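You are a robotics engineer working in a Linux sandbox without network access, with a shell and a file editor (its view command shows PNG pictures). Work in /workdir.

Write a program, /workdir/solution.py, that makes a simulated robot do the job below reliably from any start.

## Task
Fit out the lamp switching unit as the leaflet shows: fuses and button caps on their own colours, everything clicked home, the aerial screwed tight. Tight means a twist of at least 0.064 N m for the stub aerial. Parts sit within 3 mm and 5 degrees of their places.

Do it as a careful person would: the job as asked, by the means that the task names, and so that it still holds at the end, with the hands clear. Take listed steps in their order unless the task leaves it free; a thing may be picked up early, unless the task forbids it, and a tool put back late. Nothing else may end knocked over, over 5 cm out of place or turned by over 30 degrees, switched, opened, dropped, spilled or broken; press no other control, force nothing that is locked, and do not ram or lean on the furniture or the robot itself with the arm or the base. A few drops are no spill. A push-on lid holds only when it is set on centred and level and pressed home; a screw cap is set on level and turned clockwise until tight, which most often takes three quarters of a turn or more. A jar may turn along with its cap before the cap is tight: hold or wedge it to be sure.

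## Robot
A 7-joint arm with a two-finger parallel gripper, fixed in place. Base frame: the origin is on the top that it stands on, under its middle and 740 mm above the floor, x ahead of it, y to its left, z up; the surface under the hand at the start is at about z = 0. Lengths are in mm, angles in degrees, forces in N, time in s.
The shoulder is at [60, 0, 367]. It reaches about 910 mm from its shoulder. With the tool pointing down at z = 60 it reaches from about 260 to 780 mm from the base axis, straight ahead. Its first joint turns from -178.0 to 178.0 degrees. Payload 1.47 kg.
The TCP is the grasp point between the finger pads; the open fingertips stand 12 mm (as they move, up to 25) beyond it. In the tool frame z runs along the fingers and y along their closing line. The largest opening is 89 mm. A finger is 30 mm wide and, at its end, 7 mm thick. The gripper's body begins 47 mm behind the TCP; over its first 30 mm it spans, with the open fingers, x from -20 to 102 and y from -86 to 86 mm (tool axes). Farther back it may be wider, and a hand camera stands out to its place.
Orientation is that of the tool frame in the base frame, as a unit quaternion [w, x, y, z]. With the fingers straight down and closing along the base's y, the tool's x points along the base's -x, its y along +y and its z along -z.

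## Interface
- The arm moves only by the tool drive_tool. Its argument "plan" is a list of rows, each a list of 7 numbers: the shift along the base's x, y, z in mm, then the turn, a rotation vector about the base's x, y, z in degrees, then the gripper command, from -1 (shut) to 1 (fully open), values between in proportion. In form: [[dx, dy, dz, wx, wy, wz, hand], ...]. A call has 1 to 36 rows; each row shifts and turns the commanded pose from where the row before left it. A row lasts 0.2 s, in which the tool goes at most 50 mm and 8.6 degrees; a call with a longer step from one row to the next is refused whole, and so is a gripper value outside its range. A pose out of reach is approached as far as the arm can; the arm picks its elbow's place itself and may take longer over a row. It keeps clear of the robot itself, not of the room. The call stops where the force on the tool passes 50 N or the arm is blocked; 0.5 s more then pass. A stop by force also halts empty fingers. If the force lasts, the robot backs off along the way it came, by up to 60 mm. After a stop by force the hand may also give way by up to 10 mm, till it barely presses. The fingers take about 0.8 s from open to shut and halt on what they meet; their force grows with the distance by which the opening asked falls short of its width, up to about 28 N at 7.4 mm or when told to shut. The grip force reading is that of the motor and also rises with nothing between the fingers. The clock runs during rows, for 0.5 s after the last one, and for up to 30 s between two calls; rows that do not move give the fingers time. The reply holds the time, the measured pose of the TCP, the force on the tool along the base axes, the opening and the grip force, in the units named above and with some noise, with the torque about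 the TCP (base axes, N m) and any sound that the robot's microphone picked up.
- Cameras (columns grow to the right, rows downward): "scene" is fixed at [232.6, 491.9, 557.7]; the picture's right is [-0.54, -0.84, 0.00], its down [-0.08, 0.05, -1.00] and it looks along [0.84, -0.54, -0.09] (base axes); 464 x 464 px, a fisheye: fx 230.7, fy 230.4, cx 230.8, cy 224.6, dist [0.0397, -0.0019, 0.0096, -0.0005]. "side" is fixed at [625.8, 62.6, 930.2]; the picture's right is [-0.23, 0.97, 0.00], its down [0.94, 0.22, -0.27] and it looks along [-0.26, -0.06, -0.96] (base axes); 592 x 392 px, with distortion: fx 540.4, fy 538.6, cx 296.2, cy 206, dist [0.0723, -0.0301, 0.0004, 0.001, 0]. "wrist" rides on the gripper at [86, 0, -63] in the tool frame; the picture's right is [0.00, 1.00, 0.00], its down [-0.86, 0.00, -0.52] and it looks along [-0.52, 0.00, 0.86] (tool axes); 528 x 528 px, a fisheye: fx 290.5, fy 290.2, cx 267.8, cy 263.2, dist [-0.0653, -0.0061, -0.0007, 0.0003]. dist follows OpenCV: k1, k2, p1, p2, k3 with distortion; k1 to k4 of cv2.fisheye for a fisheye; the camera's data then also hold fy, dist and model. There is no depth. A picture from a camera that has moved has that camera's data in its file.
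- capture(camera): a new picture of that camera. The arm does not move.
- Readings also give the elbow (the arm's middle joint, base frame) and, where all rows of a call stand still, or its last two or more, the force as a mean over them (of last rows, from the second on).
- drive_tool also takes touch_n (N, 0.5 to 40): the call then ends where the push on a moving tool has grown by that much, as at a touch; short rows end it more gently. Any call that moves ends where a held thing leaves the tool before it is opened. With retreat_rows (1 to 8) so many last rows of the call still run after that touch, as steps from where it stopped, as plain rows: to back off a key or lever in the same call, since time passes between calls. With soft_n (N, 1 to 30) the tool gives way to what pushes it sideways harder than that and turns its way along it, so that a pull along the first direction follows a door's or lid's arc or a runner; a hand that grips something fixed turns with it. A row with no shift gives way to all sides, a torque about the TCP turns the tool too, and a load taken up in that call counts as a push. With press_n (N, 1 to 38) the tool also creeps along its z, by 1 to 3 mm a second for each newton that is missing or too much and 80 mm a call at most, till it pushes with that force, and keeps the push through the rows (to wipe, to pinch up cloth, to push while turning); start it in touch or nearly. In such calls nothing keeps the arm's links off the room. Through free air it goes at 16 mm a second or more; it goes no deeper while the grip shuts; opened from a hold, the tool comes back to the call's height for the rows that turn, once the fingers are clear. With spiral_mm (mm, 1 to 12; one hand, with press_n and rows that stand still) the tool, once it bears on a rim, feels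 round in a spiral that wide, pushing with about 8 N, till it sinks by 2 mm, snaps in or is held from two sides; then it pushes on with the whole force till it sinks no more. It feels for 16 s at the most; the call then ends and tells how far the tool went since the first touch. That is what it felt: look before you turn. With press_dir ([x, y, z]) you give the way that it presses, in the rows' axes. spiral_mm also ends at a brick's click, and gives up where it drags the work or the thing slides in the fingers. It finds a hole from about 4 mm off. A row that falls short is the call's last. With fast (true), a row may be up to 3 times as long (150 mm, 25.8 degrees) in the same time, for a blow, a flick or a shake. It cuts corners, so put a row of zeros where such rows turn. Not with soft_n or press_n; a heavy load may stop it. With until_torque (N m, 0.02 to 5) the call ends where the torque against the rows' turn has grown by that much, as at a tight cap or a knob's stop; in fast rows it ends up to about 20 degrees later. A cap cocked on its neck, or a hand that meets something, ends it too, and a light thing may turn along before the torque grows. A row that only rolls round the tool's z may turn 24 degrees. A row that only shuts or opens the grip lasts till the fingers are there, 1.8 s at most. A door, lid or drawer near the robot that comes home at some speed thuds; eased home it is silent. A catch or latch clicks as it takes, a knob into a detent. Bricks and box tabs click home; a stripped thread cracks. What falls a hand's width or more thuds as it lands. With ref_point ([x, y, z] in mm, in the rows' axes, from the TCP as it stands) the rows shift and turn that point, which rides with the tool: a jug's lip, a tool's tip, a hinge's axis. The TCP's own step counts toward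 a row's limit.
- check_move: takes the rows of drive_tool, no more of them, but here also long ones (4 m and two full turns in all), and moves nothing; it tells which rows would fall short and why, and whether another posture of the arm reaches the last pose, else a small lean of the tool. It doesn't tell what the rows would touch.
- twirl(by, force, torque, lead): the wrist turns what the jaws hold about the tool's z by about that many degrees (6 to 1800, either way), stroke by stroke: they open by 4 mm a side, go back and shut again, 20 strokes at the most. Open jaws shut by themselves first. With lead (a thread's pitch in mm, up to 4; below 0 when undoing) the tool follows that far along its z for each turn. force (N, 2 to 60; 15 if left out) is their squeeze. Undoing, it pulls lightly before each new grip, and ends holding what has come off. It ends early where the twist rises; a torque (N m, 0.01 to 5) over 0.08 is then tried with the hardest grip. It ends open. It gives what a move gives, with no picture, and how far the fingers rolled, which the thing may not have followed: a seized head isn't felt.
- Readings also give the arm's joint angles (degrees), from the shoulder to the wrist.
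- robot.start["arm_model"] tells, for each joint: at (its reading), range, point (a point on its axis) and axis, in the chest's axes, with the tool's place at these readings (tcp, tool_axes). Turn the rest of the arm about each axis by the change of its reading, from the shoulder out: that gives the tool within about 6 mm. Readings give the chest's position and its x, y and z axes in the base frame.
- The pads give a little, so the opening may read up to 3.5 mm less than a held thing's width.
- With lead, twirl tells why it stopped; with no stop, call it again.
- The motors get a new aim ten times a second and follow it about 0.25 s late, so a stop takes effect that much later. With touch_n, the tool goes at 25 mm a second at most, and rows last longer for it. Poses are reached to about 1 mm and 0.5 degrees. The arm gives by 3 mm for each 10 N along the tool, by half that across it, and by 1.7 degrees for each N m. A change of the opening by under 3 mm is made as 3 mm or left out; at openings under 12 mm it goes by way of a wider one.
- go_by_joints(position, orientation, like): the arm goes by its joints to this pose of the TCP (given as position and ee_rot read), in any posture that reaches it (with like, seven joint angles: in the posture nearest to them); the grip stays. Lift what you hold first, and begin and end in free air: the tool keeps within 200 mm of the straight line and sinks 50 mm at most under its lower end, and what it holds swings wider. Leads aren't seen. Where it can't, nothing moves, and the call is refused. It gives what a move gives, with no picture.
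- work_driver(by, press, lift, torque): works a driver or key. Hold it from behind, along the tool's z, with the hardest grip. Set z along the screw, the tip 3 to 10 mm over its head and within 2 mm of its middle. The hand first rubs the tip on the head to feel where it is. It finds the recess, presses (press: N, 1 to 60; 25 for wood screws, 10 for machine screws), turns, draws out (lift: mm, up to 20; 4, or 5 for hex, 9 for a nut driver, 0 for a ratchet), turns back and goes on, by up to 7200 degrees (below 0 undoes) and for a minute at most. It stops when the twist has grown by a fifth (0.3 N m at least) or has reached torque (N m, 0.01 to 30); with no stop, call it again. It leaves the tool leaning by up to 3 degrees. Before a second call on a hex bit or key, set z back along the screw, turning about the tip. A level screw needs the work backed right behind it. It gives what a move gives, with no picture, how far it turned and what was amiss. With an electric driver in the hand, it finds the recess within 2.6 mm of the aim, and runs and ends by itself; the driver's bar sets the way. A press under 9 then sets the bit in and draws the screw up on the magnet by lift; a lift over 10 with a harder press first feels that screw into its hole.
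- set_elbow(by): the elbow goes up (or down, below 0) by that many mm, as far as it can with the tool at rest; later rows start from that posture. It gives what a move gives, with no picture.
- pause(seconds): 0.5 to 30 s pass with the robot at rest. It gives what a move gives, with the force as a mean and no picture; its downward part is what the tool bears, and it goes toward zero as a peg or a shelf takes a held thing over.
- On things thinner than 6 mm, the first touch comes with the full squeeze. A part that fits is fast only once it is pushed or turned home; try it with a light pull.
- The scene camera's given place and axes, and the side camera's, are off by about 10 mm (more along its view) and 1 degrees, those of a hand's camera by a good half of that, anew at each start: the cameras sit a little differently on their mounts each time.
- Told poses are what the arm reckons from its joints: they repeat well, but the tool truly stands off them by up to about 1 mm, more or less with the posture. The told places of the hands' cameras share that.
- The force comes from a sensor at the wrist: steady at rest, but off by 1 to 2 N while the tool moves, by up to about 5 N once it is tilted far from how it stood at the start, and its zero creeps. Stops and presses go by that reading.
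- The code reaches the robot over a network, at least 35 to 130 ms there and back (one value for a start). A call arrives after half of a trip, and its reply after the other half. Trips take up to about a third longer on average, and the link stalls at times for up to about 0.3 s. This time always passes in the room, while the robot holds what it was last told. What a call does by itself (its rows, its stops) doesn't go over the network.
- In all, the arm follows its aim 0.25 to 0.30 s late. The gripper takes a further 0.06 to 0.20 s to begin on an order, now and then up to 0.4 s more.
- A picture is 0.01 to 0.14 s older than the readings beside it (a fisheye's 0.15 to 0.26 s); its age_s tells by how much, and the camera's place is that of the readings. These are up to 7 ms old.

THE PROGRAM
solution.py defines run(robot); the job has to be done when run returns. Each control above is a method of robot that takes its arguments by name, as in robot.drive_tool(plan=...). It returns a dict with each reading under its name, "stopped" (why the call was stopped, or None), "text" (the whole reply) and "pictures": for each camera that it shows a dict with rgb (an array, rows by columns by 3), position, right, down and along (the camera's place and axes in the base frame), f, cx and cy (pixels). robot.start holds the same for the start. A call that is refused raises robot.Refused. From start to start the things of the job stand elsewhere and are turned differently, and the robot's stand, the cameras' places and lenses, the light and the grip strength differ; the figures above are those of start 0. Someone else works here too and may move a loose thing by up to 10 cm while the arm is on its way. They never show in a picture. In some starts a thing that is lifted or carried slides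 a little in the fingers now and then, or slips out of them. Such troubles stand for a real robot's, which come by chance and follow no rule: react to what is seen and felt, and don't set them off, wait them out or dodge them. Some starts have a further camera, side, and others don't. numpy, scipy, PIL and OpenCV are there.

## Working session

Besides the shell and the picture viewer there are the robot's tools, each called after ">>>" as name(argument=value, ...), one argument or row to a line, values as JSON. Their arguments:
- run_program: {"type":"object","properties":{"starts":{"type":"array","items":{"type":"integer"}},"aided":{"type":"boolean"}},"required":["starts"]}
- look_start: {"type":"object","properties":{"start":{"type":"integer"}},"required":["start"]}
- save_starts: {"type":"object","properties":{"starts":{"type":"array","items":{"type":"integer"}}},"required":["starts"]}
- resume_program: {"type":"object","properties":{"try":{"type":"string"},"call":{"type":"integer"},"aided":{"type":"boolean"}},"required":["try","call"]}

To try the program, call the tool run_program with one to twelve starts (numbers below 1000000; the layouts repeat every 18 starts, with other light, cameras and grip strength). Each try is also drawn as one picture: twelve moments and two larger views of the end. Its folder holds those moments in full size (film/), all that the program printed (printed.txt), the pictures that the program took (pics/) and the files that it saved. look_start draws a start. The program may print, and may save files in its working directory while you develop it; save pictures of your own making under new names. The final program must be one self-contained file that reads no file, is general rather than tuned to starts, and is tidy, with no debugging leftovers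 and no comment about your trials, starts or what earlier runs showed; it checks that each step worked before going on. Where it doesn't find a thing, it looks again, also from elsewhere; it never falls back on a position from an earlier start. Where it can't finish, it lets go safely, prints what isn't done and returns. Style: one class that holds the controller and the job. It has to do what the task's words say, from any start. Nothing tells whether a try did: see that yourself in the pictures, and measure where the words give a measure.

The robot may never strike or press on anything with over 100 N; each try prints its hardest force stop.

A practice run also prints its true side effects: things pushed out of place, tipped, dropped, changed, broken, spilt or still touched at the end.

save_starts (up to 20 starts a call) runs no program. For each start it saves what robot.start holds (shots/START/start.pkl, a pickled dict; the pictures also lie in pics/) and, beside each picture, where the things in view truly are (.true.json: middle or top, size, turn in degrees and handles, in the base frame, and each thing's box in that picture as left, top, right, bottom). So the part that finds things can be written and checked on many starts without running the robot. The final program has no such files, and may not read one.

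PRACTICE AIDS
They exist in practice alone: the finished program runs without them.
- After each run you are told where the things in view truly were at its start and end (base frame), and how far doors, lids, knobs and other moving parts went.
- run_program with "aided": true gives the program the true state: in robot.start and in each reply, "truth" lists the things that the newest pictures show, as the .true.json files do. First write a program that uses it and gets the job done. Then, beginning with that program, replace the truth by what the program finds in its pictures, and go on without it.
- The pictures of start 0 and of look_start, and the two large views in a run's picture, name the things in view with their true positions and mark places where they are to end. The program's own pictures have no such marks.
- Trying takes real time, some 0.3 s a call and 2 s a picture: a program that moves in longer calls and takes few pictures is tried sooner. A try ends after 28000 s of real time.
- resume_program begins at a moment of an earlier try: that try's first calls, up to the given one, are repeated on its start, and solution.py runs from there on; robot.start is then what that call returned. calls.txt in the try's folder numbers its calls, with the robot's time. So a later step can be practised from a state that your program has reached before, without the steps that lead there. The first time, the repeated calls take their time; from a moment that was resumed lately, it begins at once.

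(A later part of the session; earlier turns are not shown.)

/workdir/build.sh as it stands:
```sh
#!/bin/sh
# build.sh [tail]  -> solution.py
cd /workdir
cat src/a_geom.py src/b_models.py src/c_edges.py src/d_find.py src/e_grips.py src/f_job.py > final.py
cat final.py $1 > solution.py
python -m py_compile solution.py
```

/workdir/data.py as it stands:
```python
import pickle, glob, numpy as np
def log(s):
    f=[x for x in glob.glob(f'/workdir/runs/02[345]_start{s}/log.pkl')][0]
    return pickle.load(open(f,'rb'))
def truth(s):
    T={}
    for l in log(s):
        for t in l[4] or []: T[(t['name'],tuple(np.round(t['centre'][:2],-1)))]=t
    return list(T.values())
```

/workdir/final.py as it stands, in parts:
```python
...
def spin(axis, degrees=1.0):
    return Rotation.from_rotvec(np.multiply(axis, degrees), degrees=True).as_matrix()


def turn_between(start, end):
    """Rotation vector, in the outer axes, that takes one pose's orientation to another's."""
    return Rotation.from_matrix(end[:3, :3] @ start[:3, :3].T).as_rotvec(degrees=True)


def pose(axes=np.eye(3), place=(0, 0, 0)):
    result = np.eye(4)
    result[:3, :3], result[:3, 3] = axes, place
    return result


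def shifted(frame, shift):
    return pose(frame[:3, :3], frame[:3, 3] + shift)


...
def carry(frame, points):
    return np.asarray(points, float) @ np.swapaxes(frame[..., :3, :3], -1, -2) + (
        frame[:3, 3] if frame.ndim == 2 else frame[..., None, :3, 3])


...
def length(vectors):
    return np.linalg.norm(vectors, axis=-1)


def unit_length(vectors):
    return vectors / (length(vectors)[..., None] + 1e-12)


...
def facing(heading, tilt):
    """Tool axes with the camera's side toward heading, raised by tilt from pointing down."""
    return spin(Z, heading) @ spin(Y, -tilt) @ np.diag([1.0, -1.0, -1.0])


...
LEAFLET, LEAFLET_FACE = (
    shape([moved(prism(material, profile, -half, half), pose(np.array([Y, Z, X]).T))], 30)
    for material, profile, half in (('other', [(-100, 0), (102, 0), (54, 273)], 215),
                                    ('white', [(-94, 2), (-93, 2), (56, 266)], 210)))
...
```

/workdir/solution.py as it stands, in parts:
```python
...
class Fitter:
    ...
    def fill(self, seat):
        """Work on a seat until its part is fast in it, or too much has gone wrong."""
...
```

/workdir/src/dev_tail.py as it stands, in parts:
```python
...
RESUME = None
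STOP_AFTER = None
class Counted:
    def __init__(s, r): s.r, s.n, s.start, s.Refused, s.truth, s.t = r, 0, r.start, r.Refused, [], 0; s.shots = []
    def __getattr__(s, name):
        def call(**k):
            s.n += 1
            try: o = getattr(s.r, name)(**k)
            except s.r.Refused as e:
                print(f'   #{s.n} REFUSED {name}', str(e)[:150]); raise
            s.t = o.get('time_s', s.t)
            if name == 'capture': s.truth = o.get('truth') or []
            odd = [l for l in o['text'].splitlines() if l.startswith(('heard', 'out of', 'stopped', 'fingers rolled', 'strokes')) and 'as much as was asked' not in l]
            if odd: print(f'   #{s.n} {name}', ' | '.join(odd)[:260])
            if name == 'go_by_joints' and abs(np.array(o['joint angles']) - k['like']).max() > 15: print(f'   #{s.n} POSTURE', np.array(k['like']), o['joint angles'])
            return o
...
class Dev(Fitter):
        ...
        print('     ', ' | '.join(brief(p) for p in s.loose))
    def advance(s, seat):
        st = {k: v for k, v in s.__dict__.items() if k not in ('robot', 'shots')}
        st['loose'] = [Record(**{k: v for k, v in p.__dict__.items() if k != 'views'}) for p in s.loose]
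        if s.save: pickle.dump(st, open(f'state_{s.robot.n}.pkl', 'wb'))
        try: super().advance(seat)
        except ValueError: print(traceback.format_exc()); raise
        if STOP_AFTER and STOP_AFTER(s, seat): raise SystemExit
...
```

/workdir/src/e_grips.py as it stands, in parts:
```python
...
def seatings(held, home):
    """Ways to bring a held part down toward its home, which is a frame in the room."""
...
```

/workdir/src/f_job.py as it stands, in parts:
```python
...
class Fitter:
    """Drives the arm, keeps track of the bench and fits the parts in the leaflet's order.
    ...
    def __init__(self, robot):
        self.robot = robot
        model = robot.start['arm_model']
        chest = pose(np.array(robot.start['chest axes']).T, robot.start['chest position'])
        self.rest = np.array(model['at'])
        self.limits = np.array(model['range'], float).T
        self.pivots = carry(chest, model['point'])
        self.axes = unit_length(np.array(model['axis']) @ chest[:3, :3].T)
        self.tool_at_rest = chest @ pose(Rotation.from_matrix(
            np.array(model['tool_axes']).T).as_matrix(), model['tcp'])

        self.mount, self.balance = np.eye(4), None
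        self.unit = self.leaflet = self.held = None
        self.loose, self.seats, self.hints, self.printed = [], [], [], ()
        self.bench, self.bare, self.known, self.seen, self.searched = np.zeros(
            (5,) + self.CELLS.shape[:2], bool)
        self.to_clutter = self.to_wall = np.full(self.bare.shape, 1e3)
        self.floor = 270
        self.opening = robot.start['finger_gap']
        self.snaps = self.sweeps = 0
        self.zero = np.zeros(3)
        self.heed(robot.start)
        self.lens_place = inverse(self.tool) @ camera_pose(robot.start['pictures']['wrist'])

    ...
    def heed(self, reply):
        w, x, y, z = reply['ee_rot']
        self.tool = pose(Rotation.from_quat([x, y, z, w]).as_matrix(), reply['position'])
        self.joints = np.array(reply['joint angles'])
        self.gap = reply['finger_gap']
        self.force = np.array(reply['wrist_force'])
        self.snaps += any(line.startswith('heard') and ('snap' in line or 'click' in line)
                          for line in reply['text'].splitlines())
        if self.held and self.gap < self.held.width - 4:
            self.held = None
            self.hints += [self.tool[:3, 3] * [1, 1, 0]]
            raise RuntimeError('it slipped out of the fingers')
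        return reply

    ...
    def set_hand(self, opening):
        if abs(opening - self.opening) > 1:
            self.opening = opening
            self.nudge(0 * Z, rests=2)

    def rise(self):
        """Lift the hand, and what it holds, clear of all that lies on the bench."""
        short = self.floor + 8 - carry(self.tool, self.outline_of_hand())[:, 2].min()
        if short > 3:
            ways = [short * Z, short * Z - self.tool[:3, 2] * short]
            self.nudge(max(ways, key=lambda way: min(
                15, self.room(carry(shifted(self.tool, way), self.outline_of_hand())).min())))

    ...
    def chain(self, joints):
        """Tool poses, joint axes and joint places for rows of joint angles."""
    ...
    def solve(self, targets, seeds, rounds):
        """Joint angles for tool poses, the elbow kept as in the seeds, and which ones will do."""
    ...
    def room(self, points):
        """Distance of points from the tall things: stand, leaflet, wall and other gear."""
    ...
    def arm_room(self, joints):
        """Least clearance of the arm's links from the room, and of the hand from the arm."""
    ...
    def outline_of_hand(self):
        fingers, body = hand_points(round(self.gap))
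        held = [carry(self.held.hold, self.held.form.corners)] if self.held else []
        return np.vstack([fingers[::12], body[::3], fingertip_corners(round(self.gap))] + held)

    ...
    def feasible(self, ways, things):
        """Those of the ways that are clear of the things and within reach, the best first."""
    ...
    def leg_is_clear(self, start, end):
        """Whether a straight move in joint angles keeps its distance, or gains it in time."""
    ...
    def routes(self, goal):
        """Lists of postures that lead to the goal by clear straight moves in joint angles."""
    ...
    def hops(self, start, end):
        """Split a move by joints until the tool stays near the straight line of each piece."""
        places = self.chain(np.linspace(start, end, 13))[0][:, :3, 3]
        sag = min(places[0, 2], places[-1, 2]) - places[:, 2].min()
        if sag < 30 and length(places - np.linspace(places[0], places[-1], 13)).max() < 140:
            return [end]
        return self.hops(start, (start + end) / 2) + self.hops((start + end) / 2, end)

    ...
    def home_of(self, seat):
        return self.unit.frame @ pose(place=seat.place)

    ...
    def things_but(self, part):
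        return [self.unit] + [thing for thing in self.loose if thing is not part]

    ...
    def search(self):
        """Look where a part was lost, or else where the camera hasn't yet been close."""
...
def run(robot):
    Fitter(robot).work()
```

```bash
cd /workdir && cat >> lib.py <<'EOF'
def from_state(run, n):
    start=int(run.split('start')[1]); st=pickle.load(open(f'/workdir/shots/{start}/start.pkl','rb')) if os.path.exists(f'/workdir/shots/{start}/start.pkl') else None
    f=Fitter.__new__(Fitter); f.__dict__.update(pickle.load(open(f'/workdir/runs/{run}/state_{n}.pkl','rb'))); return f
EOF
cat > t15.py <<'EOF'
from lib import *
f=from_state('028_start0',857)
seat=f.seats[9]
ways=list(itertools.islice(f.feasible(seatings(f.held,f.home_of(seat)),f.things_but(None)),3))
for w in ways: print(w.posture.round(), w.total, w.path[0][:3,3])
short=f.floor+8-carry(f.tool,f.outline_of_hand())[:,2].min(); print(short)
T=shifted(f.tool,short*Z); q,ok=f.solve(T[None],f.joints[None],20); f.joints=q[0]; f.tool=T; print(f.joints.round())
R=list(itertools.islice(f.routes(ways[0].posture),4))
out=[]
for r in R:
    print('route')
    for q in r: print('  ',q.round(), f.chain(q[None])[0][0,:3,3].round())
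pickle.dump((f.joints,R),open('tmp/routes.pkl','wb'))
print(repr(f.joints.round(1).tolist()), repr([[q.round(1).tolist() for q in r] for r in R]))
EOF
OMP_NUM_THREADS=1 python t15.py
```

```text
[ -50.   30.   -0.  139. -114.  -33.   20.] 3.119564374359549 [381.68 -97.71  97.33]
[ -50.   30.   -0.  139. -114.  -33.   20.] 5.764598678210628 [381.68 -97.71  97.33]
47.80173756605226
[-12.  40.  -3. 109. -71.  12.  96.]
route
   [-31.  21.  -2. 119. -93.  -2.  58.] [ 604. -244.  226.]
   [ -50.   30.   -0.  139. -114.  -33.   20.] [382. -98.  97.]
route
   [-12.  34.  -3. 107. -71.  16.  96.] [ 690. -164.  170.]
   [ -50.   24.   -0.  137. -114.  -30.   20.] [ 410. -146.  125.]
   [ -50.   30.   -0.  139. -114.  -33.   20.] [382. -98.  97.]
route
   [-12.  26.  -3. 104. -71.  21.  96.] [ 718. -191.  286.]
   [ -50.   16.   -0.  134. -114.  -25.   20.] [ 444. -208.  179.]
   [ -50.   30.   -0.  139. -114.  -33.   20.] [382. -98.  97.]
route
   [-12.  15.  -3.  99. -71.  27.  96.] [ 722. -220.  455.]
   [ -50.    5.   -0.  129. -114.  -18.   20.] [ 478. -280.  282.]
   [ -50.   30.   -0.  139. -114.  -33.   20.] [382. -98.  97.]
[-11.9, 39.7, -3.2, 109.1, -70.9, 12.1, 95.5] [[[-30.7, 20.6, -1.6, 118.7, -92.5, -2.1, 57.8], [-49.6, 29.5, -0.0, 139.5, -114.1, -33.2, 20.2]], [[-11.9, 33.7, -3.2, 106.7, -70.9, 15.7, 95.5], [-49.6, 23.5, -0.0, 137.1, -114.1, -29.6, 20.2], [-49.6, 29.5, -0.0, 139.5, -114.1, -33.2, 20.2]], [[-11.9, 25.7, -3.2, 103.5, -70.9, 20.5, 95.5], [-49.6, 15.5, -0.0, 133.9, -114.1, -24.8, 20.2], [-49.6, 29.5, -0.0, 139.5, -114.1, -33.2, 20.2]], [[-11.9, 14.7, -3.2, 99.1, -70.9, 27.1, 95.5], [-49.6, 4.5, -0.0, 129.5, -114.1, -18.2, 20.2], [-49.6, 29.5, -0.0, 139.5, -114.1, -33.2, 20.2]]]
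```

```bash
cd /workdir && cat > src/dev_hops.py <<'EOF'


import pickle
np.set_printoptions(precision=0, suppress=True, linewidth=200)
def run(robot):
    f = Fitter(robot)
    f.leaflet = Record(form=LEAFLET, frame=pose(spin(Z, -56.7), (649.8, 114.8, 0)))
    log = []
    def go(q, show=True):
        q = np.array(q, float); T = f.chain(q[None])[0][0]; a = f.joints
        x, y, z, w = Rotation.from_matrix(T[:3, :3]).as_quat().tolist()
        try:
            r = f.heed(robot.go_by_joints(position=T[:3, 3].tolist(), orientation=[w, x, y, z], like=q.tolist()))
            log.append((a, q, f.joints, r['time_s'], r['stopped']))
            if show: print('ok ', a, q, f.joints, r['stopped'])
            return True
        except robot.Refused as e:
            log.append((a, q, None, None, str(e)))
            if show: print('REF', a, q, str(e))
            return False
        finally: pickle.dump(log, open('hops.pkl', 'wb'))
    S = [-11.9, 39.7, -3.2, 109.1, -70.9, 12.1, 95.5]
    R = [[[-30.7, 20.6, -1.6, 118.7, -92.5, -2.1, 57.8], [-49.6, 29.5, -0.0, 139.5, -114.1, -33.2, 20.2]], [[-11.9, 33.7, -3.2, 106.7, -70.9, 15.7, 95.5], [-49.6, 23.5, -0.0, 137.1, -114.1, -29.6, 20.2], [-49.6, 29.5, -0.0, 139.5, -114.1, -33.2, 20.2]], [[-11.9, 25.7, -3.2, 103.5, -70.9, 20.5, 95.5], [-49.6, 15.5, -0.0, 133.9, -114.1, -24.8, 20.2], [-49.6, 29.5, -0.0, 139.5, -114.1, -33.2, 20.2]]]
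    go([-25, 10, 0, 120, -30, 40, 100])
    for route in R:
        print('route')
        go([-20, 20, -3, 110, -70, 22, 95])
        for q in route: go(q)
    rng = np.random.default_rng(1)
    f.floor = 120
    n = 0
    while n < 170:
        q = np.array([rng.uniform(-100, 10), rng.uniform(-30, 55), rng.normal() * 12, rng.uniform(70, 170), rng.uniform(-165, 165) * rng.uniform(), rng.uniform(-60, 90), rng.uniform(-165, 165)])
        T = f.chain(q[None])[0][0]
        if T[2, 2] > -0.3 or T[2, 3] < 150 or T[2, 3] > 480 or f.arm_room(q[None])[0] < 30 or not f.leg_is_clear(f.joints, q) or f.room(carry(T, f.outline_of_hand())).min() < 40 or (q < f.limits[0] + 8).any() or (q > f.limits[1] - 8).any(): continue
        for h in f.hops(f.joints, q):
            n += 1
            if not go(h, False) or abs(f.joints - h).max() > 15: break
    print(len(log), 'hops', sum(l[2] is None for l in log), 'refused')
EOF
./build.sh src/dev_hops.py
```

```text
(no output)
```

>>> run_program(
  starts=[0],
  aided=true,
)

```text
start 0: the program ran to its end; ended at 546 s after 182 calls; force stops 0; side effects: none; picture: runs/029_start0/film.png
truly, at the start (base frame, mm): lamp switching unit middle [313.0, -137.0, 11.0], turned 47.0 degrees; relay middle [238.0, -36.0, 11.0], turned -134.0 degrees; relay middle [305.0, 128.0, 11.0], turned 77.0 degrees; relay middle [560.0, -147.0, 11.0], turned -13.0 degrees; purple fuse middle [510.0, -110.0, 3.0], turned -44.0 degrees; red fuse middle [564.0, -232.0, 3.0], turned 79.0 degrees; yellow fuse middle [504.0, -34.0, 3.0], turned 89.0 degrees; blue button cap middle [384.0, 74.0, 7.0], turned 19.0 degrees; white button cap middle [220.0, 73.0, 7.0], turned -3.0 degrees; orange button cap middle [248.0, 200.0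, 7.0], turned -37.0 degrees; radio board middle [665.0, -149.0, 6.0], turned -42.0 degrees; stub aerial middle [502.0, -254.0, 6.0], turned -106.0 degrees; leaflet middle [649.0, 115.0, 133.0], turned -57.0 degrees
truly, at the end (base frame, mm): lamp switching unit middle [313.0, -137.0, 11.0], turned 47.0 degrees; relay middle [238.0, -36.0, 11.0], turned -134.0 degrees; relay middle [305.0, 128.0, 11.0], turned 77.0 degrees; relay middle [560.0, -147.0, 11.0], turned -13.0 degrees; purple fuse middle [510.0, -110.0, 3.0], turned -44.0 degrees; red fuse middle [564.0, -232.0, 3.0], turned 79.0 degrees; yellow fuse middle [504.0, -34.0, 3.0], turned 89.0 degrees; blue button cap middle [384.0, 74.0, 7.0], turned 19.0 degrees; white button cap middle [220.0, 73.0, 7.0], turned -3.0 degrees; orange button cap middle [248.0, 200.0, 7.0], turned -37.0 degrees; radio board middle [665.0, -149.0, 6.0], turned -42.0 degrees; stub aerial middle [502.0, -254.0, 6.0], turned -106.0 degrees
truly, parts that move: bench meter range knob turns from 0 (shut) to 180 (open) degrees: 0 at the start, 0 to 0 on the way, 0 at the end
ok  [-60. -14.  37. 131.  10.  61. 152.] [-25.  10.   0. 120. -30.  40. 100.] [-26.  10.   1. 120. -30.  40. 100.] None
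route
ok  [-26.  10.   1. 120. -30.  40. 100.] [-20.  20.  -3. 110. -70.  22.  95.] [-19.  20.  -4. 110. -70.  22.  95.] None
ok  [-19.  20.  -4. 110. -70.  22.  95.] [-31.  21.  -2. 119. -92.  -2.  58.] [-30.  21.  -3. 119. -92.  -2.  58.] None
ok  [-30.  21.  -3. 119. -92.  -2.  58.] [ -50.   30.   -0.  140. -114.  -33.   20.] [ -51.   29.    1.  140. -114.  -33.   20.] None
route
ok  [ -51.   29.    1.  140. -114.  -33.   20.] [-20.  20.  -3. 110. -70.  22.  95.] [-23.  20.  -0. 110. -71.  23.  96.] None
ok  [-23.  20.  -0. 110. -71.  23.  96.] [-12.  34.  -3. 107. -71.  16.  96.] [-14.  34.  -1. 107. -72.  16.  96.] None
ok  [-14.  34.  -1. 107. -72.  16.  96.] [ -50.   24.   -0.  137. -114.  -30.   20.] [ -47.   23.   -3.  137. -113.  -30.   19.] None
ok  [ -47.   23.   -3.  137. -113.  -30.   19.] [ -50.   30.   -0.  140. -114.  -33.   20.] [ -51.   30.    2.  139. -115.  -32.   21.] None
route
ok  [ -51.   30.    2.  139. -115.  -32.   21.] [-20.  20.  -3. 110. -70.  22.  95.] [-23.  20.   0. 110. -72.  23.  96.] None
ok  [-23.  20.   0. 110. -72.  23.  96.] [-12.  26.  -3. 104. -71.  20.  96.] [-11.  26.  -4. 103. -70.  20.  96.] None
ok  [-11.  26.  -4. 103. -70.  20.  96.] [ -50.   16.   -0.  134. -114.  -25.   20.] [ -47.   16.   -3.  134. -113.  -26.   20.] None
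ok  [ -47.   16.   -3.  134. -113.  -26.   20.] [ -50.   30.   -0.  140. -114.  -33.   20.] [ -50.   30.    0.  139. -115.  -33.   21.] None
182 hops 0 refused
```

```bash
cd /workdir && cat > t16.py <<'EOF'
from lib import *
np.set_printoptions(precision=0)
L=pickle.load(open('runs/029_start0/hops.pkl','rb'))
t=0
for a,q,b,ts,st in L:
    d=abs(b-q).max()
    if d>8: print(a,q,b,round(ts-t,1),st)
    t=ts
print(np.percentile([abs(b-q).max() for a,q,b,ts,st in L],[50,90,99]))
f=from_state('028_start2',2033)
print(f.joints, f.gap, f.opening)
EOF
OMP_NUM_THREADS=1 python t16.py; sed -n '853,885p' runs/028_start0/calls.txt | tr '\n' ';'; echo; sed -n '2028,2046p' runs/028_start2/calls.txt | tr '\n' ';'
```

```text
[  8.  -8.  13. 130.  63.  -5.  87.] [-45.   0.  12. 124.  18.  10.  25.] [-18.   0. -14. 124.  18.  10.  25.] 2.8 None
[-45.  -9.   4. 144. 100.  -4.  70.] [  6.   3.   0. 134.  13. -12. 120.] [ -8.   4.  18. 132.  34. -12. 101.] 2.5 None
[ -48.    3.  -22.  131.   -5.   56. -105.] [ -66.    2.  -10.  130.   21.   87. -116.] [ -51.    2.  -24.  130.   22.   87. -116.] 1.4 None
[-26.  31.  -5.  88. -65.   6. -87.] [-37.  40.  15. 109. -53. -11.  94.] [-36.  39.  16. 111. -41. -11.  82.] 4.3 None
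[-47.  49.  14.  78.  -5.  16. 130.] [-66.   5.   3. 139.   5. -17.  27.] [-53.   5. -12. 139.  -2. -17.  34.] 2.8 None
[-35.  -2.   0. 150.   8.  56.  19.] [-72.  -1.  -4. 140. -24.  33.   1.] [-55.  -1. -22. 140. -24.  33.   1.] 1.6 None
[ -4.  32. -34. 100. -83. -22.  65.] [-18.  -1.   1. 140.  23. -29. -99.] [ -9.  -1.  -9. 140.  23. -30. -99.] 4.0 None
[ -9.  -1.  -9. 140.  23. -30. -99.] [ -34.   -1.   12.  125.   17.   17. -108.] [ -11.   -2.  -11.  125.   15.   17. -106.] 1.7 None
[-70.  13.  -0. 133.  66. -11.  -4.] [-34.   2.  -2. 144.   9. -11.  19.] [-54.   2.  22. 143.  28. -11.   3.] 1.9 None
[-54.   2.  22. 143.  28. -11.   3.] [-65.  -4.  20. 119. -11.  57. 132.] [-57.  -3.  12. 119. -12.  57. 132.] 3.4 None
[-38.   4.  -6. 140.  21.  16. -35.] [ -50.   -5.   -2.  133.  -52.   66. -157.] [ -41.   -5.  -11.  133.  -52.   67. -156.] 3.2 None
[-34.  -8.  16. 144.  97.  51. -75.] [-42.   3. -11. 164.   0. -13.  13.] [-56.   3.   5. 164.   6. -13.   8.] 2.7 None
[ 2.  6. 24.]
[-47.  18.   0. 137.  -0.  24.  -6.] 34.6 35.0
853 1365.2 s drive_tool;854 1366.5 s drive_tool;855 1367.7 s drive_tool;856 1369.3 s drive_tool;857 1370.7 s drive_tool;858 1372.2 s drive_tool;859 1374.2 s go_by_joints;860 1375.2 s go_by_joints;861 1377.2 s go_by_joints;862 1379.4 s go_by_joints;863 1381.8 s go_by_joints;864 1385.2 s go_by_joints;865 1387.3 s go_by_joints;866 1389.6 s go_by_joints;867 1392.0 s go_by_joints;868 1393.2 s go_by_joints;869 1394.2 s go_by_joints;870 1395.4 s go_by_joints;871 1396.9 s go_by_joints;872 1400.1 s go_by_joints;873 1402.0 s go_by_joints;874 1402.1 s capture;875 1404.5 s go_by_joints;876 1405.9 s go_by_joints;877 1408.5 s go_by_joints;878 1408.6 s capture;879 1412.1 s drive_tool;880 1412.2 s capture;881 1414.0 s drive_tool;882 1415.3 s drive_tool;883 1416.5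 s drive_tool;884 1417.7 s drive_tool;885 1418.9 s drive_tool;
2028 2931.2 s drive_tool;2029 2932.7 s drive_tool;2030 2934.3 s drive_tool;2031 2934.4 s capture;2032 2936.5 s drive_tool;2033 2939.1 s go_by_joints;2034 2939.2 s capture;2035 2941.7 s go_by_joints;2036 2944.5 s go_by_joints;2037 2947.8 s go_by_joints;2038 2949.6 s go_by_joints;2039 2949.6 s capture;2040 2952.1 s go_by_joints;2041 2954.3 s go_by_joints;2042 2955.4 s go_by_joints;2043 2955.5 s capture;2044 2958.6 s go_by_joints;2045 2958.6 s capture;2046 2962.0 s drive_tool;
```

```bash
cd /workdir && cat > t17.py <<'EOF'
from lib import *
np.set_printoptions(precision=1)
class Fake:
    class Refused(Exception): pass
    def __init__(s,f): s.f=f
    def reply(s,q,T):
        x,y,z,w=Rotation.from_matrix(T[:3,:3]).as_quat()
        return {'ee_rot':[w,x,y,z],'position':T[:3,3],'joint angles':q,'finger_gap':s.f.opening if not s.f.held else s.f.gap,'wrist_force':[0,0,0],'text':'','stopped':None}
    def go_by_joints(s,position,orientation,like):
        print('go',np.round(like,1).tolist(),np.round(position)); q=np.array(like); return s.reply(q,s.f.chain(q[None])[0][0])
    def drive_tool(s,plan,**k):
        d=np.sum(plan,0); T=pose(spin(d[3:6])@s.f.tool[:3,:3],s.f.tool[:3,3]+d[:3]); q,_=s.f.solve(T[None],s.f.joints[None],15); print('drive',d[:6],q[0]); return s.reply(q[0],T)
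f=from_state('028_start2',2033); f.robot=Fake(f); f.photograph=lambda:None
f.rise(); f.set_hand(60)
for i in range(3): f.search(); print('--')
EOF
OMP_NUM_THREADS=1 python t17.py
```

```text
drive [0. 0. 0. 0. 0. 0.] [-47.1  18.3   0.4 137.4  -0.2  24.2  -5.9]
go [-57.2, 61.4, -0.0, 51.0, 1.8, 47.6, -4.8] [ 488. -657.  196.]
--
go [-57.2, 21.4, -0.0, 35.0, 1.8, 71.6, -4.8] [ 412. -534.  782.]
go [-15.9, -10.7, -0.0, 93.5, 5.4, 30.2, -3.9] [ 624. -155.  759.]
go [25.5, -42.8, -0.0, 151.9, 9.0, -11.3, -3.0] [468. 173. 619.]
go [25.5, -2.8, -0.0, 167.9, 9.0, -35.3, -3.0] [468. 159. 251.]
--
go [25.5, -16.8, -0.0, 162.3, 9.0, -26.9, -3.0] [501. 179. 371.]
go [-1.0, -14.4, 0.0, 131.6, 20.6, 1.2, -18.3] [629. -35. 522.]
go [-1.0, -0.4, 0.0, 137.2, 20.6, -7.2, -18.3] [634. -47. 360.]
--
```

```bash
cd /workdir && python - <<'EOF'
s=open('src/dev_hops.py').read()
i=s.index('    S = [')
s=s[:i]+'''    for q in ([-57.2, 30, 0, 110, 1.8, 47.6, -4.8], [-57.2, 21.4, -0.0, 35.0, 1.8, 71.6, -4.8], [-15.9, -10.7, -0.0, 93.5, 5.4, 30.2, -3.9], [-57.2, 21.4, -0.0, 35.0, 1.8, 71.6, -4.8],
              [-36, 5, 0, 64, 3, 50, -4], [-15.9, -10.7, -0.0, 93.5, 5.4, 30.2, -3.9], [-40, 0, 0, 130, 0, 50, 0]): go(q)
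    def at(p, h=-40):
        T = pose(facing(h, 0), p); q, ok = f.solve(T[None], f.joints[None], 30); print(p, ok, end=' '); return go(q[0])
    at((352, -267, 200))
    for z in (100, 70, 55, 45, 40): at((352, -267, z)); at((352, -267, 200))
    for z in (60, 40, 30, 22, 16): at((300, -420, 200)); at((300, -420, z))
    at((300, -420, 200))
    at((450, -300, 200)); at((450, 100, 200)); at((450, -150, 200)); at((500, -100, 150)); at((560, -60, 150)); at((620, -50, 150))
'''
open('src/dev_hops2.py','w').write(s)
EOF
./build.sh src/dev_hops2.py
```

```text
(no output)
```

>>> run_program(
  starts=[2],
  aided=true,
)

```text
start 2: the program ran to its end; ended at 59 s after 35 calls; force stops 0; side effects: switch leaflet is still touched; picture: runs/030_start2/film.png
truly, at the start (base frame, mm): lamp switching unit middle [352.0, -267.0, 11.0], turned -130.0 degrees; relay middle [354.0, 97.0, 11.0], turned -40.0 degrees; relay middle [274.0, -98.0, 11.0], turned -170.0 degrees; relay middle [219.0, -4.0, 11.0], turned 35.0 degrees; purple fuse middle [510.0, -366.0, 3.0], turned 26.0 degrees; red fuse middle [484.0, -305.0, 3.0], turned 18.0 degrees; yellow fuse middle [696.0, -337.0, 3.0], turned 80.0 degrees; blue button cap middle [160.0, -145.0, 7.0], turned 170.0 degrees; white button cap middle [295.0, 18.0, 7.0], turned 59.0 degrees; orange button cap middle [343.0, -19.0, 7.0], turned -120.0 degrees; radio board middle [516.0, -482.0, 6.0], turned -84.0 degrees; stub aerial middle [572.0, -304.0, 6.0], turned 152.0 degrees
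truly, at the end (base frame, mm): lamp switching unit middle [352.0, -267.0, 11.0], turned -130.0 degrees; relay middle [354.0, 97.0, 11.0], turned -40.0 degrees; relay middle [274.0, -98.0, 11.0], turned -170.0 degrees; relay middle [219.0, -4.0, 11.0], turned 35.0 degrees; purple fuse middle [510.0, -366.0, 3.0], turned 26.0 degrees; red fuse middle [484.0, -305.0, 3.0], turned 18.0 degrees; yellow fuse middle [696.0, -337.0, 3.0], turned 80.0 degrees; blue button cap middle [160.0, -145.0, 7.0], turned 170.0 degrees; white button cap middle [295.0, 18.0, 7.0], turned 59.0 degrees; orange button cap middle [343.0, -19.0, 7.0], turned -120.0 degrees; radio board middle [516.0, -482.0, 6.0], turned -84.0 degrees; stub aerial middle [573.0, -303.0, 6.0], turned 77.0 degrees; leaflet middle [692.0, -31.0, 133.0], turned -59.0 degrees
 [-22.  -2. -21. 142.  -1.  40.  -2.] None
(300, -420, 200) [ True] ok  [-22.  -2. -21. 142.  -1.  40.  -2.] [-40.  13. -21. 124.   7.  44. -25.] [-40.  14. -21. 124.   7.  44. -25.] None
(300, -420, 60) [ True] ok  [-40.  14. -21. 124.   7.  44. -25.] [-38.  34. -21. 124.  26.  27. -39.] [-39.  34. -20. 123.  26.  27. -38.] None
(300, -420, 200) [ True] ok  [-39.  34. -20. 123.  26.  27. -38.] [-41.  13. -20. 124.   7.  44. -25.] [-40.  13. -21. 124.   7.  43. -26.] None
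(300, -420, 40) [ True] ok  [-40.  13. -21. 124.   7.  43. -26.] [-37.  38. -21. 122.  31.  25. -42.] [-38.  38. -20. 122.  30.  25. -42.] None
(300, -420, 200) [ True] ok  [-38.  38. -20. 122.  30.  25. -42.] [-41.  13. -20. 124.   7.  44. -25.] [-40.  14. -21. 124.   7.  44. -26.] None
(300, -420, 30) [ True] ok  [-40.  14. -21. 124.   7.  44. -26.] [-37.  39. -21. 122.  33.  24. -44.] [-37.  40. -21. 122.  34.  24. -44.] None
(300, -420, 200) [ True] ok  [-37.  40. -21. 122.  34.  24. -44.] [-40.  13. -21. 124.   7.  44. -25.] [-40.  13. -21. 124.   7.  44. -26.] None
(300, -420, 22) [ True] ok  [-40.  13. -21. 124.   7.  44. -26.] [-36.  41. -21. 121.  35.  24. -46.] [-38.  41. -20. 121.  34.  24. -45.] None
(300, -420, 200) [ True] ok  [-38.  41. -20. 121.  34.  24. -45.] [-41.  13. -20. 124.   7.  44. -25.] [-40.  13. -21. 124.   7.  44. -25.] None
(300, -420, 16) [ True] ok  [-40.  13. -21. 124.   7.  44. -25.] [-37.  42. -21. 121.  36.  24. -46.] [-38.  41. -20. 120.  35.  24. -46.] None
(300, -420, 200) [ True] ok  [-38.  41. -20. 120.  35.  24. -46.] [-41.  13. -20. 124.   7.  44. -25.] [-40.  14. -20. 124.   7.  44. -26.] None
(450, -300, 200) [ True] ok  [-40.  14. -20. 124.   7.  44. -26.] [-18.  15. -20. 122.   7.  44.  -3.] [-18.  15. -20. 122.   8.  44.  -3.] None
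(450, 100, 200) [ True] ok  [-18.  15. -20. 122.   8.  44.  -3.] [ 35.  -1. -20. 141.  -0.  40.  55.] [ 24.  -1. -10. 141.  -0.  40.  54.] None
(450, -150, 200) [ True] ok  [ 24.  -1. -10. 141.  -0.  40.  54.] [-12.   2. -10. 138.   0.  40.  19.] [  5.   2. -26. 138.   2.  40.  18.] None
(500, -100, 150) [ True] ok  [  5.   2. -26. 138.   2.  40.  18.] [ 13.  15. -26. 132.  12.  34.  19.] [ 12.  15. -25. 132.  11.  34.  19.] None
(560, -60, 150) [ True] ok  [ 12.  15. -25. 132.  11.  34.  19.] [ 17.  24. -25. 120.  15.  39.  22.] [ 17.  24. -24. 120.  15.  39.  22.] None
(620, -50, 150) [ True] ok  [ 17.  24. -24. 120.  15.  39.  22.] [ 17.  33. -24. 105.  18.  45.  23.] [ 15.  33. -22. 106.  17.  45.  24.] None
```

```bash
cd /workdir && head -9 runs/030_start2/printed.txt
```

```text
ok  [-73.   1.   0. 123.  -0.  56. 107.] [-57.  30.   0. 110.   2.  48.  -5.] [-57.  30.   0. 110.   2.  48.  -5.] None
ok  [-57.  30.   0. 110.   2.  48.  -5.] [-57.  21.  -0.  35.   2.  72.  -5.] [-56.  22.  -4.  34.   4.  72.  -5.] None
ok  [-56.  22.  -4.  34.   4.  72.  -5.] [-16. -11.  -0.  94.   5.  30.  -4.] [ 76. -37. -58.  89. -64.  49.  34.] None
ok  [ 76. -37. -58.  89. -64.  49.  34.] [-57.  21.  -0.  35.   2.  72.  -5.] [-55.  21.  -4.  36.   4.  71.  -6.] None
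ok  [-55.  21.  -4.  36.   4.  71.  -6.] [-36.   5.   0.  64.   3.  50.  -4.] [-39.   5.   3.  64.   2.  50.  -4.] None
ok  [-39.   5.   3.  64.   2.  50.  -4.] [-16. -11.  -0.  94.   5.  30.  -4.] [-16. -11.   0.  94.   6.  30.  -4.] None
ok  [-16. -11.   0.  94.   6.  30.  -4.] [-40.   0.   0. 130.   0.  50.   0.] [-27.  -0. -13. 130.   0.  50.   0.] None
(352, -267, 200) [ True] ok  [-27.  -0. -13. 130.   0.  50.   0.] [-30.  -2. -13. 143.  -1.  40.  -2.] [-28.  -2. -14. 143.  -1.  39.  -2.] None
(352, -267, 100) [ True] ok  [-28.  -2. -14. 143.  -1.  39.  -2.] [-27.  15. -14. 144.  10.  22.  -9.] [-29.  15. -12. 144.   8.  22.  -8.] None
```

```bash
cd /workdir && cat > t16.py <<'EOF'
from lib import *
np.set_printoptions(precision=0)
f=from_state('028_start2',2033)
def feat(a,q):
    J=np.linspace(a,q,41); T,ax,pl=f.chain(J); P=T[:,:3,3]
    sag=min(P[0,2],P[-1,2])-P[:,2].min(); hump=P[:,2].max()-max(P[0,2],P[-1,2])
    d=unit_length(P[-1]-P[0]); r=P-P[0]; off=length(r-(r@d)[:,None]*d).max()
    par=length(P-np.linspace(P[0],P[-1],41)).max()
    turn=length(turn_between(T[0],T[-1])); 
    rot=Rotation.from_matrix(T[:,:3,:3]); tilt=np.degrees(np.arccos(-T[:,2,2]))
    return np.array([sag,hump,off,par,turn,tilt[0],tilt[-1],tilt.max()-max(tilt[0],tilt[-1]),abs(q-a).max(),length(P[-1]-P[0])])
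print('sag hump off par turn tilt0 tilt1 tiltover dq dist')
L=pickle.load(open('runs/030_start2/hops.pkl','rb'))
for a,q,b,ts,st in L[:7]: print(feat(a,q),feat(a,b), abs(b-q).max())
L=pickle.load(open('runs/029_start0/hops.pkl','rb'))
F=np.array([feat(a,b) for a,q,b,ts,st in L]); print(F.max(0)); print(np.percentile(F,90,axis=0))
EOF
OMP_NUM_THREADS=1 python t16.py
```

```text
sag hump off par turn tilt0 tilt1 tiltover dq dist
[  0.   0.  14.  14. 126.   0.   8.   0. 112. 216.] [  0.   0.  14.  14. 126.   0.   8.   0. 112. 215.] 0.3999999999999986
[  0.   0. 112. 113.  60.   8.  52.   0.  75. 667.] [  0.   0. 113. 113.  60.   8.  52.   0.  75. 668.] 3.5
[  0.   6.  55.  55.  43.  52.  67.   0.  59. 436.] [  0. 116. 144. 145.  42.  52.  67.   4. 132. 435.] 91.9
[  0. 118. 148. 149.  42.  67.  52.   4. 133. 434.] [  0. 113. 142. 142.  42.  67.  52.   3. 131. 434.] 4.4
[  0.   0.  15.  15.  22.  52.  61.   0.  28. 234.] [  0.   0.  14.  15.  22.  52.  61.   0.  28. 233.] 2.8
[  0.   0.  14.  14.  20.  61.  67.   0.  30. 217.] [  0.   0.  14.  14.  20.  61.  67.   0.  30. 215.] 0.5000000000000004
[  0.   0.  80.  80.  71.  67.   0.   0.  36. 568.] [  0.   0.  80.  80.  71.  67.   0.   0.  37. 568.] 12.600000000000001
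[ 27.  65. 134. 143. 180.  81.  81.   6. 312. 818.]
[  4.   4.  93. 104. 153.  63.  63.   1. 200. 601.]
```

```bash
cd /workdir && python - <<'EOF'
s=open('src/dev_tail.py').read()
s=s.replace("""            s.n += 1
            try: o = getattr(s.r, name)(**k)
            except s.r.Refused as e:
                print(f'   #{s.n} REFUSED {name}', str(e)[:150]); raise
""","""            try: o = getattr(s.r, name)(**k)
            except s.r.Refused as e:
                print(f'   #{s.n} REFUSED {name}', str(e)[:150], s.q, np.array(k.get('like', 0)), np.array(k.get('position', 0))); s.hops.append((s.q, k, None)); raise
            s.n += 1
            if name == 'go_by_joints':
                s.hops.append((s.q, k, o['joint angles'])); pickle.dump(s.hops, open('hops.pkl', 'wb'))
            q0, s.q = s.q, np.array(o.get('joint angles', s.q))
""").replace("s.shots = []\n    def __getattr__","s.shots = []; s.hops = []; s.q = np.array(r.start['joint angles'])\n    def __getattr__")
s=s.replace("abs(np.array(o['joint angles']) - k['like']).max() > 15: print(f'   #{s.n} POSTURE', np.array(k['like']), o['joint angles'])","abs(np.array(o['joint angles']) - k['like']).max() > 30: print(f'   #{s.n} POSTURE', q0, np.array(k['like']), s.q)")
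s=s.replace("STOP_AFTER = None","STOP_AFTER = None\nONLY = None")
s=s.replace("    def advance(s, seat):","    def fill(s, seat):\n        if ONLY is None or any(seat is s.seats[i] for i in ONLY): super().fill(seat)\n    def advance(s, seat):")
open('src/dev_tail.py','w').write(s)
EOF
./build.sh src/dev_tail.py; echo "ONLY = [9]; STOP_AFTER = lambda s, seat: s.robot.n > 60" >> solution.py
```

```text
(no output)
```

>>> run_program(
  starts=[0],
  aided=true,
)

```text
start 0: the program ran to its end; ended at 111 s after 70 calls; force stops 0; side effects: none; picture: runs/031_start0/film.png
truly, at the start (base frame, mm): lamp switching unit middle [313.0, -137.0, 11.0], turned 47.0 degrees; relay middle [238.0, -36.0, 11.0], turned -134.0 degrees; relay middle [305.0, 128.0, 11.0], turned 77.0 degrees; relay middle [560.0, -147.0, 11.0], turned -13.0 degrees; purple fuse middle [510.0, -110.0, 3.0], turned -44.0 degrees; red fuse middle [564.0, -232.0, 3.0], turned 79.0 degrees; yellow fuse middle [504.0, -34.0, 3.0], turned 89.0 degrees; blue button cap middle [384.0, 74.0, 7.0], turned 19.0 degrees; white button cap middle [220.0, 73.0, 7.0], turned -3.0 degrees; orange button cap middle [248.0, 200.0, 7.0], turned -37.0 degrees; radio board middle [665.0, -149.0, 6.0], turned -42.0 degrees; stub aerial middle [502.0, -254.0, 6.0], turned -106.0 degrees; leaflet middle [649.0, 115.0, 133.0], turned -57.0 degrees
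truly, at the end (base frame, mm): lamp switching unit middle [313.0, -137.0, 11.0], turned 47.0 degrees; relay middle [238.0, -36.0, 11.0], turned -134.0 degrees; relay middle [305.0, 128.0, 11.0], turned 77.0 degrees; relay middle [560.0, -147.0, 11.0], turned -13.0 degrees; purple fuse middle [510.0, -110.0, 3.0], turned -44.0 degrees; red fuse middle [564.0, -232.0, 3.0], turned 79.0 degrees; yellow fuse middle [504.0, -34.0, 3.0], turned 89.0 degrees; blue button cap middle [384.0, 74.0, 7.0], turned 19.0 degrees; white button cap middle [220.0, 73.0, 7.0], turned -3.0 degrees; orange button cap middle [248.0, 200.0, 7.0], turned -37.0 degrees; radio board middle [391.0, -89.0, 14.0], turned 47.0 degrees; stub aerial middle [502.0, -254.0, 6.0], turned -106.0 degrees; leaflet middle [649.0, 115.0, 133.0], turned -57.0 degrees
truly, parts that move: bench meter range knob turns from 0 (shut) to 180 (open) degrees: 0 at the start, 0 to 0 on the way, 0 at the end
38.9 -35.4  10.5] up[-0.  1.  0.] m0.39 s0.98 | racrac[ 646.1 -250.1    6.5] up[0. 0. 1.] m0.34 s0.42 | blurel[305.7 128.1  10.5] up[ 0.  1. -0.] m0.39 s0.85 | braaer[ 502.1 -254.4    6. ] up[-0.   1.  -0.1] m0.42 s0.63 | blucap[384.9  74.5   6.5] up[-0.  0.  1.] m0.70 s0.76 | whicap[220.   73.2   6.5] up[ 0. -0.  1.] m0.70 s0.76 | purfus[ 509.9 -109.5    2.6] up[0. 1. 0.] m0.42 s0.69 | oracap[247.6 199.9   6.5] up[-0. -0.  1.] m0.55 s0.96 | yelfus[505.  -33.1   2.6] up[-0.  1.  0.] m0.32 s0.61 | redrad[ 666. -148.    6.] up[-0. -0.  1.] m0.19 s0.79 | redfus[ 566.  -232.8    2.6] up[-0.  1. -0.] m0.36 s0.65 | whicap[604.2 437.6   6.5] up[0. 0. 1.] m0.69 s0.34
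      pic10 stock: redrad[ 665.3 -148.5    6. ] up[0. 0. 1.] m0.35 s0.84 | blucap[ 564.9 -148.7    6.5] up[-0.  0.  1.] m0.45 s0.18 | redfus[ 564.1 -231.9    2.5] up[0. 1. 0.] m0.45 s0.79
#22 t44/55 FOUND redrad[ 665.3 -148.5    6. ] up[0. 0. 1.] m0.35 s0.84  [('radio board', [665.0, -149.0, 6.0], -42.0, 0)]
#25 t50/62 pick pic11 redrad[ 666.2 -148.8    6. ] up[-0.  0.  1.] m0.35 s0.82 direct [ 662. -145.   28.] h138 t-15 gap45 q [ -12.   40.   -0.  106.  -20.   22. -134.]
      gap 40.0 hold-planned [ 0.  -0.2  0. ] [0.3 0.  0.2]
   #37 REFUSED go_by_joints it found no way there; nothing moved [ -14.    41.6    1.2  103.8  -20.2   22.8 -133.5] [ -33.5   24.9   -0.   131.7 -143.8  -25.4 -114. ] [387.4 -93.2  96.4]
   #38 REFUSED go_by_joints it found no way there; nothing moved [ -23.6   27.3    0.6  115.5  -80.1    2.3 -125.4] [ -33.5   24.9   -0.   131.7 -143.8  -25.4 -114. ] [387.4 -93.2  96.4]
      pic12 unit True sup0.89 agree0.56 [ 0.6  0.6 -0.6] -0.12
      pic13 unit True sup0.80 agree0.49 [-0.1  0.3  0.3] 0.03
      inhand sup0.73 shift [ 0.6 -1.2] False mid [391.4 -87.5  25.1] [('radio board', [391.0, -88.0, 24.0], 47.0, 0)]
#43 t80/94 insert red radio [387. -92.  42.] h-133 t-15 lean [0.3 0. ] short 0 q [ -40.   33.    6.  132. -139.  -18. -122.]
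   #59 drive_tool heard: snap
      push 1.3:-0.2 1.6:2.3 3.1:-0.3 4.4:0.0 5.2:0.6 5.3:2.8 5.3:5.4 5.4:8.0 5.4:10.7 5.5:12.8 5.6:16.0 6.7:16.0 side [-0.4  0.2] F [-3.3  1.3]
      pic14 unit True sup0.89 agree0.54 [-0.2 -0.1 -0.2] -0.04
#68 t111/127 gauge pic14 red radio rise 0.0 fast True ['0.64*0.78', '0.64*0.78', '0.64*0.78', '0.80*0.78'] [('radio board', [391.0, -89.0, 14.0], 47.0, 0)]
#68 t111/127 END [('f', None), ('f', None), ('f', None), ('c', None), ('c', None), ('c', None), ('r', None), ('r', None), ('r', None), ('r', 0.0), ('a', None)]
```

```bash
cd /workdir && cat >> t16.py <<'EOF'
print()
for a,k,b in pickle.load(open('runs/031_start0/hops.pkl','rb')):
    q=np.array(k['like']); print(a,q,feat(a,q),'REFUSED' if b is None else '')
EOF
OMP_NUM_THREADS=1 python t16.py | tail -12; python - <<'EOF'
import pickle
s=pickle.load(open('/workdir/shots/0/start.pkl','rb')); print(s['arm_model']['range'])
EOF
```

```text
[  36.  -23.   -0.  141.   -0.   62. -150.] [  73.  -17.    0.  136.   -0.   61. -147.] [  0.   0.  20.  21.  35.   0.   0.   0.  38. 240.] 
[  72.  -17.    1.  136.    0.   61. -147.] [ -38.   -8.    0.  150.   18.   53. -147.] [  0.   0. 134. 136. 124.   0.  20.   0. 111. 547.] 
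[ -35.   -7.   -4.  150.   17.   53. -147.] [ -40.  -18.    0.  163.   32.   41. -117.] [ 0.  1.  4.  4. 45. 20. 20.  0. 30.  6.] 
[ -37.  -18.   -4.  163.   30.   40. -116.] [-28.  -7.   0. 153.  -0.  34.  -4.] [  0.   0.   5.   8.  77.  20.   0.   0. 112.  56.] 
[-30.  -7.   2. 153.   1.  34.  -5.] [-39. -16.  -0. 162.  -0.  34.  75.] [ 0.  1.  3.  3. 90.  0.  0.  0. 80. 75.] 
[-40. -16.   2. 162.   1.  34.  74.] [-14.  48.   0.  86.   0.  46.  -1.] [  0.  10.  61.  61. 101.   0.   0.   1.  76. 385.] 
[-14.  48.  -0.  86.   0.  46.  -1.] [ -12.   40.    0.  106.  -20.   22. -134.] [  1.   0.   8.  10. 152.   0.  15.   0. 133.  20.] 
[ -14.   42.    1.  104.  -20.   23. -134.] [ -33.   25.   -0.  132. -144.  -25. -114.] [  0.  17.  33.  96.  89.  15.  15.  14. 124. 279.] REFUSED
[ -14.   42.    1.  104.  -20.   23. -134.] [ -24.   27.    1.  115.  -82.    2. -124.] [  0.   0.  22.  26.  48.  15.  37.   0.  62. 105.] 
[ -24.   27.    1.  116.  -80.    2. -125.] [ -33.   25.   -0.  132. -144.  -25. -114.] [  0.   0.  23.  31.  54.  37.  15.   0.  64. 287.] REFUSED
[ -24.   27.    1.  116.  -80.    2. -125.] [ -29.   12.    0.  118. -112.   -3. -120.] [  0.   0.   7.   7.  26.  37.  49.   0.  32. 121.] 
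[ -28.   12.   -0.  118. -112.   -3. -120.] [ -33.   25.   -0.  132. -144.  -25. -114.] [  0.   0.  31.  31.  48.  49.  15.   0.  32. 328.] 
[[-175.0, 175.0], [-116.0, 118.0], [-175.0, 175.0], [-3.0, 181.0], [-175.0, 175.0], [-95.0, 178.0], [-175.0, 175.0]]
```

```bash
cd /workdir && cat > t16.py <<'EOF'
from lib import *
np.set_printoptions(precision=1)
L=pickle.load(open('runs/029_start0/hops.pkl','rb'))
t=0; rows=[]
for a,q,b,ts,st in L:
    if abs(q[1])>20: rows.append((abs(q-a).max(), (b-q)[2], (q-a)[2], q[2], ts-t))
    t=ts
rows=np.array(sorted(rows)); print(len(rows)); print(rows[::3]); print(rows[:,1].std(), np.corrcoef(rows.T)[1])
EOF
OMP_NUM_THREADS=1 python t16.py
```

```text
75
[[  6.1   1.7   2.6  -0.    1.7]
 [ 14.    0.2   2.9  -0.    1.1]
 [ 37.9   1.1   2.9  -0.    1.5]
 [ 42.9  -0.6 -12.9  -9.    1.8]
 [ 47.5  -0.7  -5.2  -9.2   1.7]
 [ 49.8  -2.4  -9.3   2.8   1.7]
 [ 53.6  -0.6  23.    5.7   1.9]
 [ 59.1  -0.5   9.4   8.3   2.8]
 [ 60.4   0.4   3.2  -4.6   2.1]
 [ 64.8  -1.7   6.2  15.5   2.9]
 [ 70.9  -1.4   1.1  -3.5   2.4]
 [ 71.5  -0.9  -0.9  -0.7   2.3]
 [ 75.6  -2.6   1.4  -0.    2.3]
 [ 91.   -0.3  19.5   9.6   2.7]
 [ 97.4  -1.9  -4.    6.9   2.8]
 [115.1  -0.    1.8 -13.7   3.8]
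 [117.5  -2.7  -5.8   1.6   3.9]
 [121.2  -4.7   4.6   0.4   3.1]
 [132.   -1.8   6.9  18.8   3.4]
 [145.8   1.7 -15.6  -8.9   3.6]
 [157.6  -0.1 -27.6  -9.3   3.8]
 [173.7  -0.8  13.7   2.3   4.3]
 [221.1  -4.4 -36.7  -9.2   5.1]
 [227.8   1.4  -3.4   0.5   5.3]
 [277.4  -4.   18.8   3.3   6.3]]
1.7339114553704071 [-0.2  1.  -0.2 -0.2 -0.2]
```

```bash
cd /workdir && sed -n 3p runs/028_start2/printed.txt | tr '|' '\n'; grep -n -A12 "#2033 t" runs/028_start2/printed.txt | cut -c1-300; grep "unit \(True\|False\)" runs/028_start*/printed.txt | sed 's/.*sup\([0-9.]*\) agree\([-0-9.]*\).*/\1 \2/' | python -c "
import sys,numpy as np
a=np.loadtxt(sys.stdin); print(np.percentile(a,[0,1,5,25,50,100],axis=0))"
```

```text
      blurel[273.9 -98.5  10.5] up[0. 1. 0.] m0.41 s0.87 
 racrac[ 650.9 -397.4    6.5] up[0. 0. 1.] m0.39 s0.34 
 blurel[218.5  -4.3  10.5] up[-0.  1.  0.] m0.43 s0.70 
 braaer[ 571.5 -303.8    6. ] up[-0.   1.  -0.1] m0.53 s0.87 
 blurel[353.2  97.9  10.5] up[ 0.  1. -0.] m0.47 s0.84 
 blucap[ 160.2 -145.6    6.5] up[ 0. -0.  1.] m0.62 s0.72 
 oracap[342.3 -19.4   6.5] up[ 0. -0.  1.] m0.57 s0.81 
 redfus[ 483.6 -305.3    2.6] up[ 0.  1. -0.] m0.49 s0.80 
 purfus[ 509.6 -365.5    2.6] up[0. 1. 0.] m0.43 s0.78 
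 whicap[294.8  18.    6.5] up[-0. -0.  1.] m0.63 s0.75 
 redfus[ 508.7 -485.2    2.6] up[ 0.  1. -0.] m0.48 s0.29 
 yelfus[ 697.  -336.2    2.5] up[ 0.  1. -0.] m0.43 s0.52
431:#2033 t2934/4035 gauge pic193 blue relay rise -0.4 fast True ['0.98*0.43', '0.98*0.43', '0.98*0.43', '0.98*0.43', '0.14*0.32'] [('relay', [356.0, -314.0, 26.0], -132.0, 0)]
432-      pic194 stock: 
433-#2036 t2939/4040 search sweep pic194 [ 488. -657.  196.] h-53 t20
434-   #2038 POSTURE [-15.6 -10.6  -0.7  93.4   6.1  30.2  -4.2] [-100.1, -29.3, 57.5, 89.4, 59.5, 46.0, -33.3]
435-   #2039 POSTURE [ 25.5 -42.8  -0.  151.9   9.  -11.3  -3. ] [30.9, -41.1, 5.5, 146.1, 58.8, -12.4, -47.3]
436-      pic195 stock: 
437-#2041 t2950/4051 search sweep pic195 [468. 158. 251.] h19 t50
438-      pic196 stock: redrad[ 515.4 -483.1    6. ] up[ 0. -0.  1.] m0.20 s0.79
439-#2045 t2955/4058 search sweep pic196 [634. -47. 360.] h-4 t50
440-      pic197 stock: redrad[ 515.5 -481.6    6. ] up[0. 0. 1.] m0.49 s0.94
441-#2047 t2959/4062 FOUND redrad[ 515.5 -481.6    6. ] up[0. 0. 1.] m0.49 s0.94  [('radio board', [516.0, -482.0, 6.0], -84.0, 0)]
442-#2051 t2965/4069 pick pic198 redrad[ 515.1 -481.7    6. ] up[0. 0. 1.] m0.49 s0.80 direct [ 515. -482.   27.] h-83 t0 gap52 q [-46.  55.  -1.  73.   1.  51.  36.]
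443-      gap 39.9 hold-planned [-0.   0.4  0. ] [ 0.2 -0.   0.1]
[[0.5    0.18  ]
 [0.5419 0.2038]
 [0.5985 0.2895]
 [0.73   0.37  ]
 [0.77   0.42  ]
 [0.89   0.57  ]]
```

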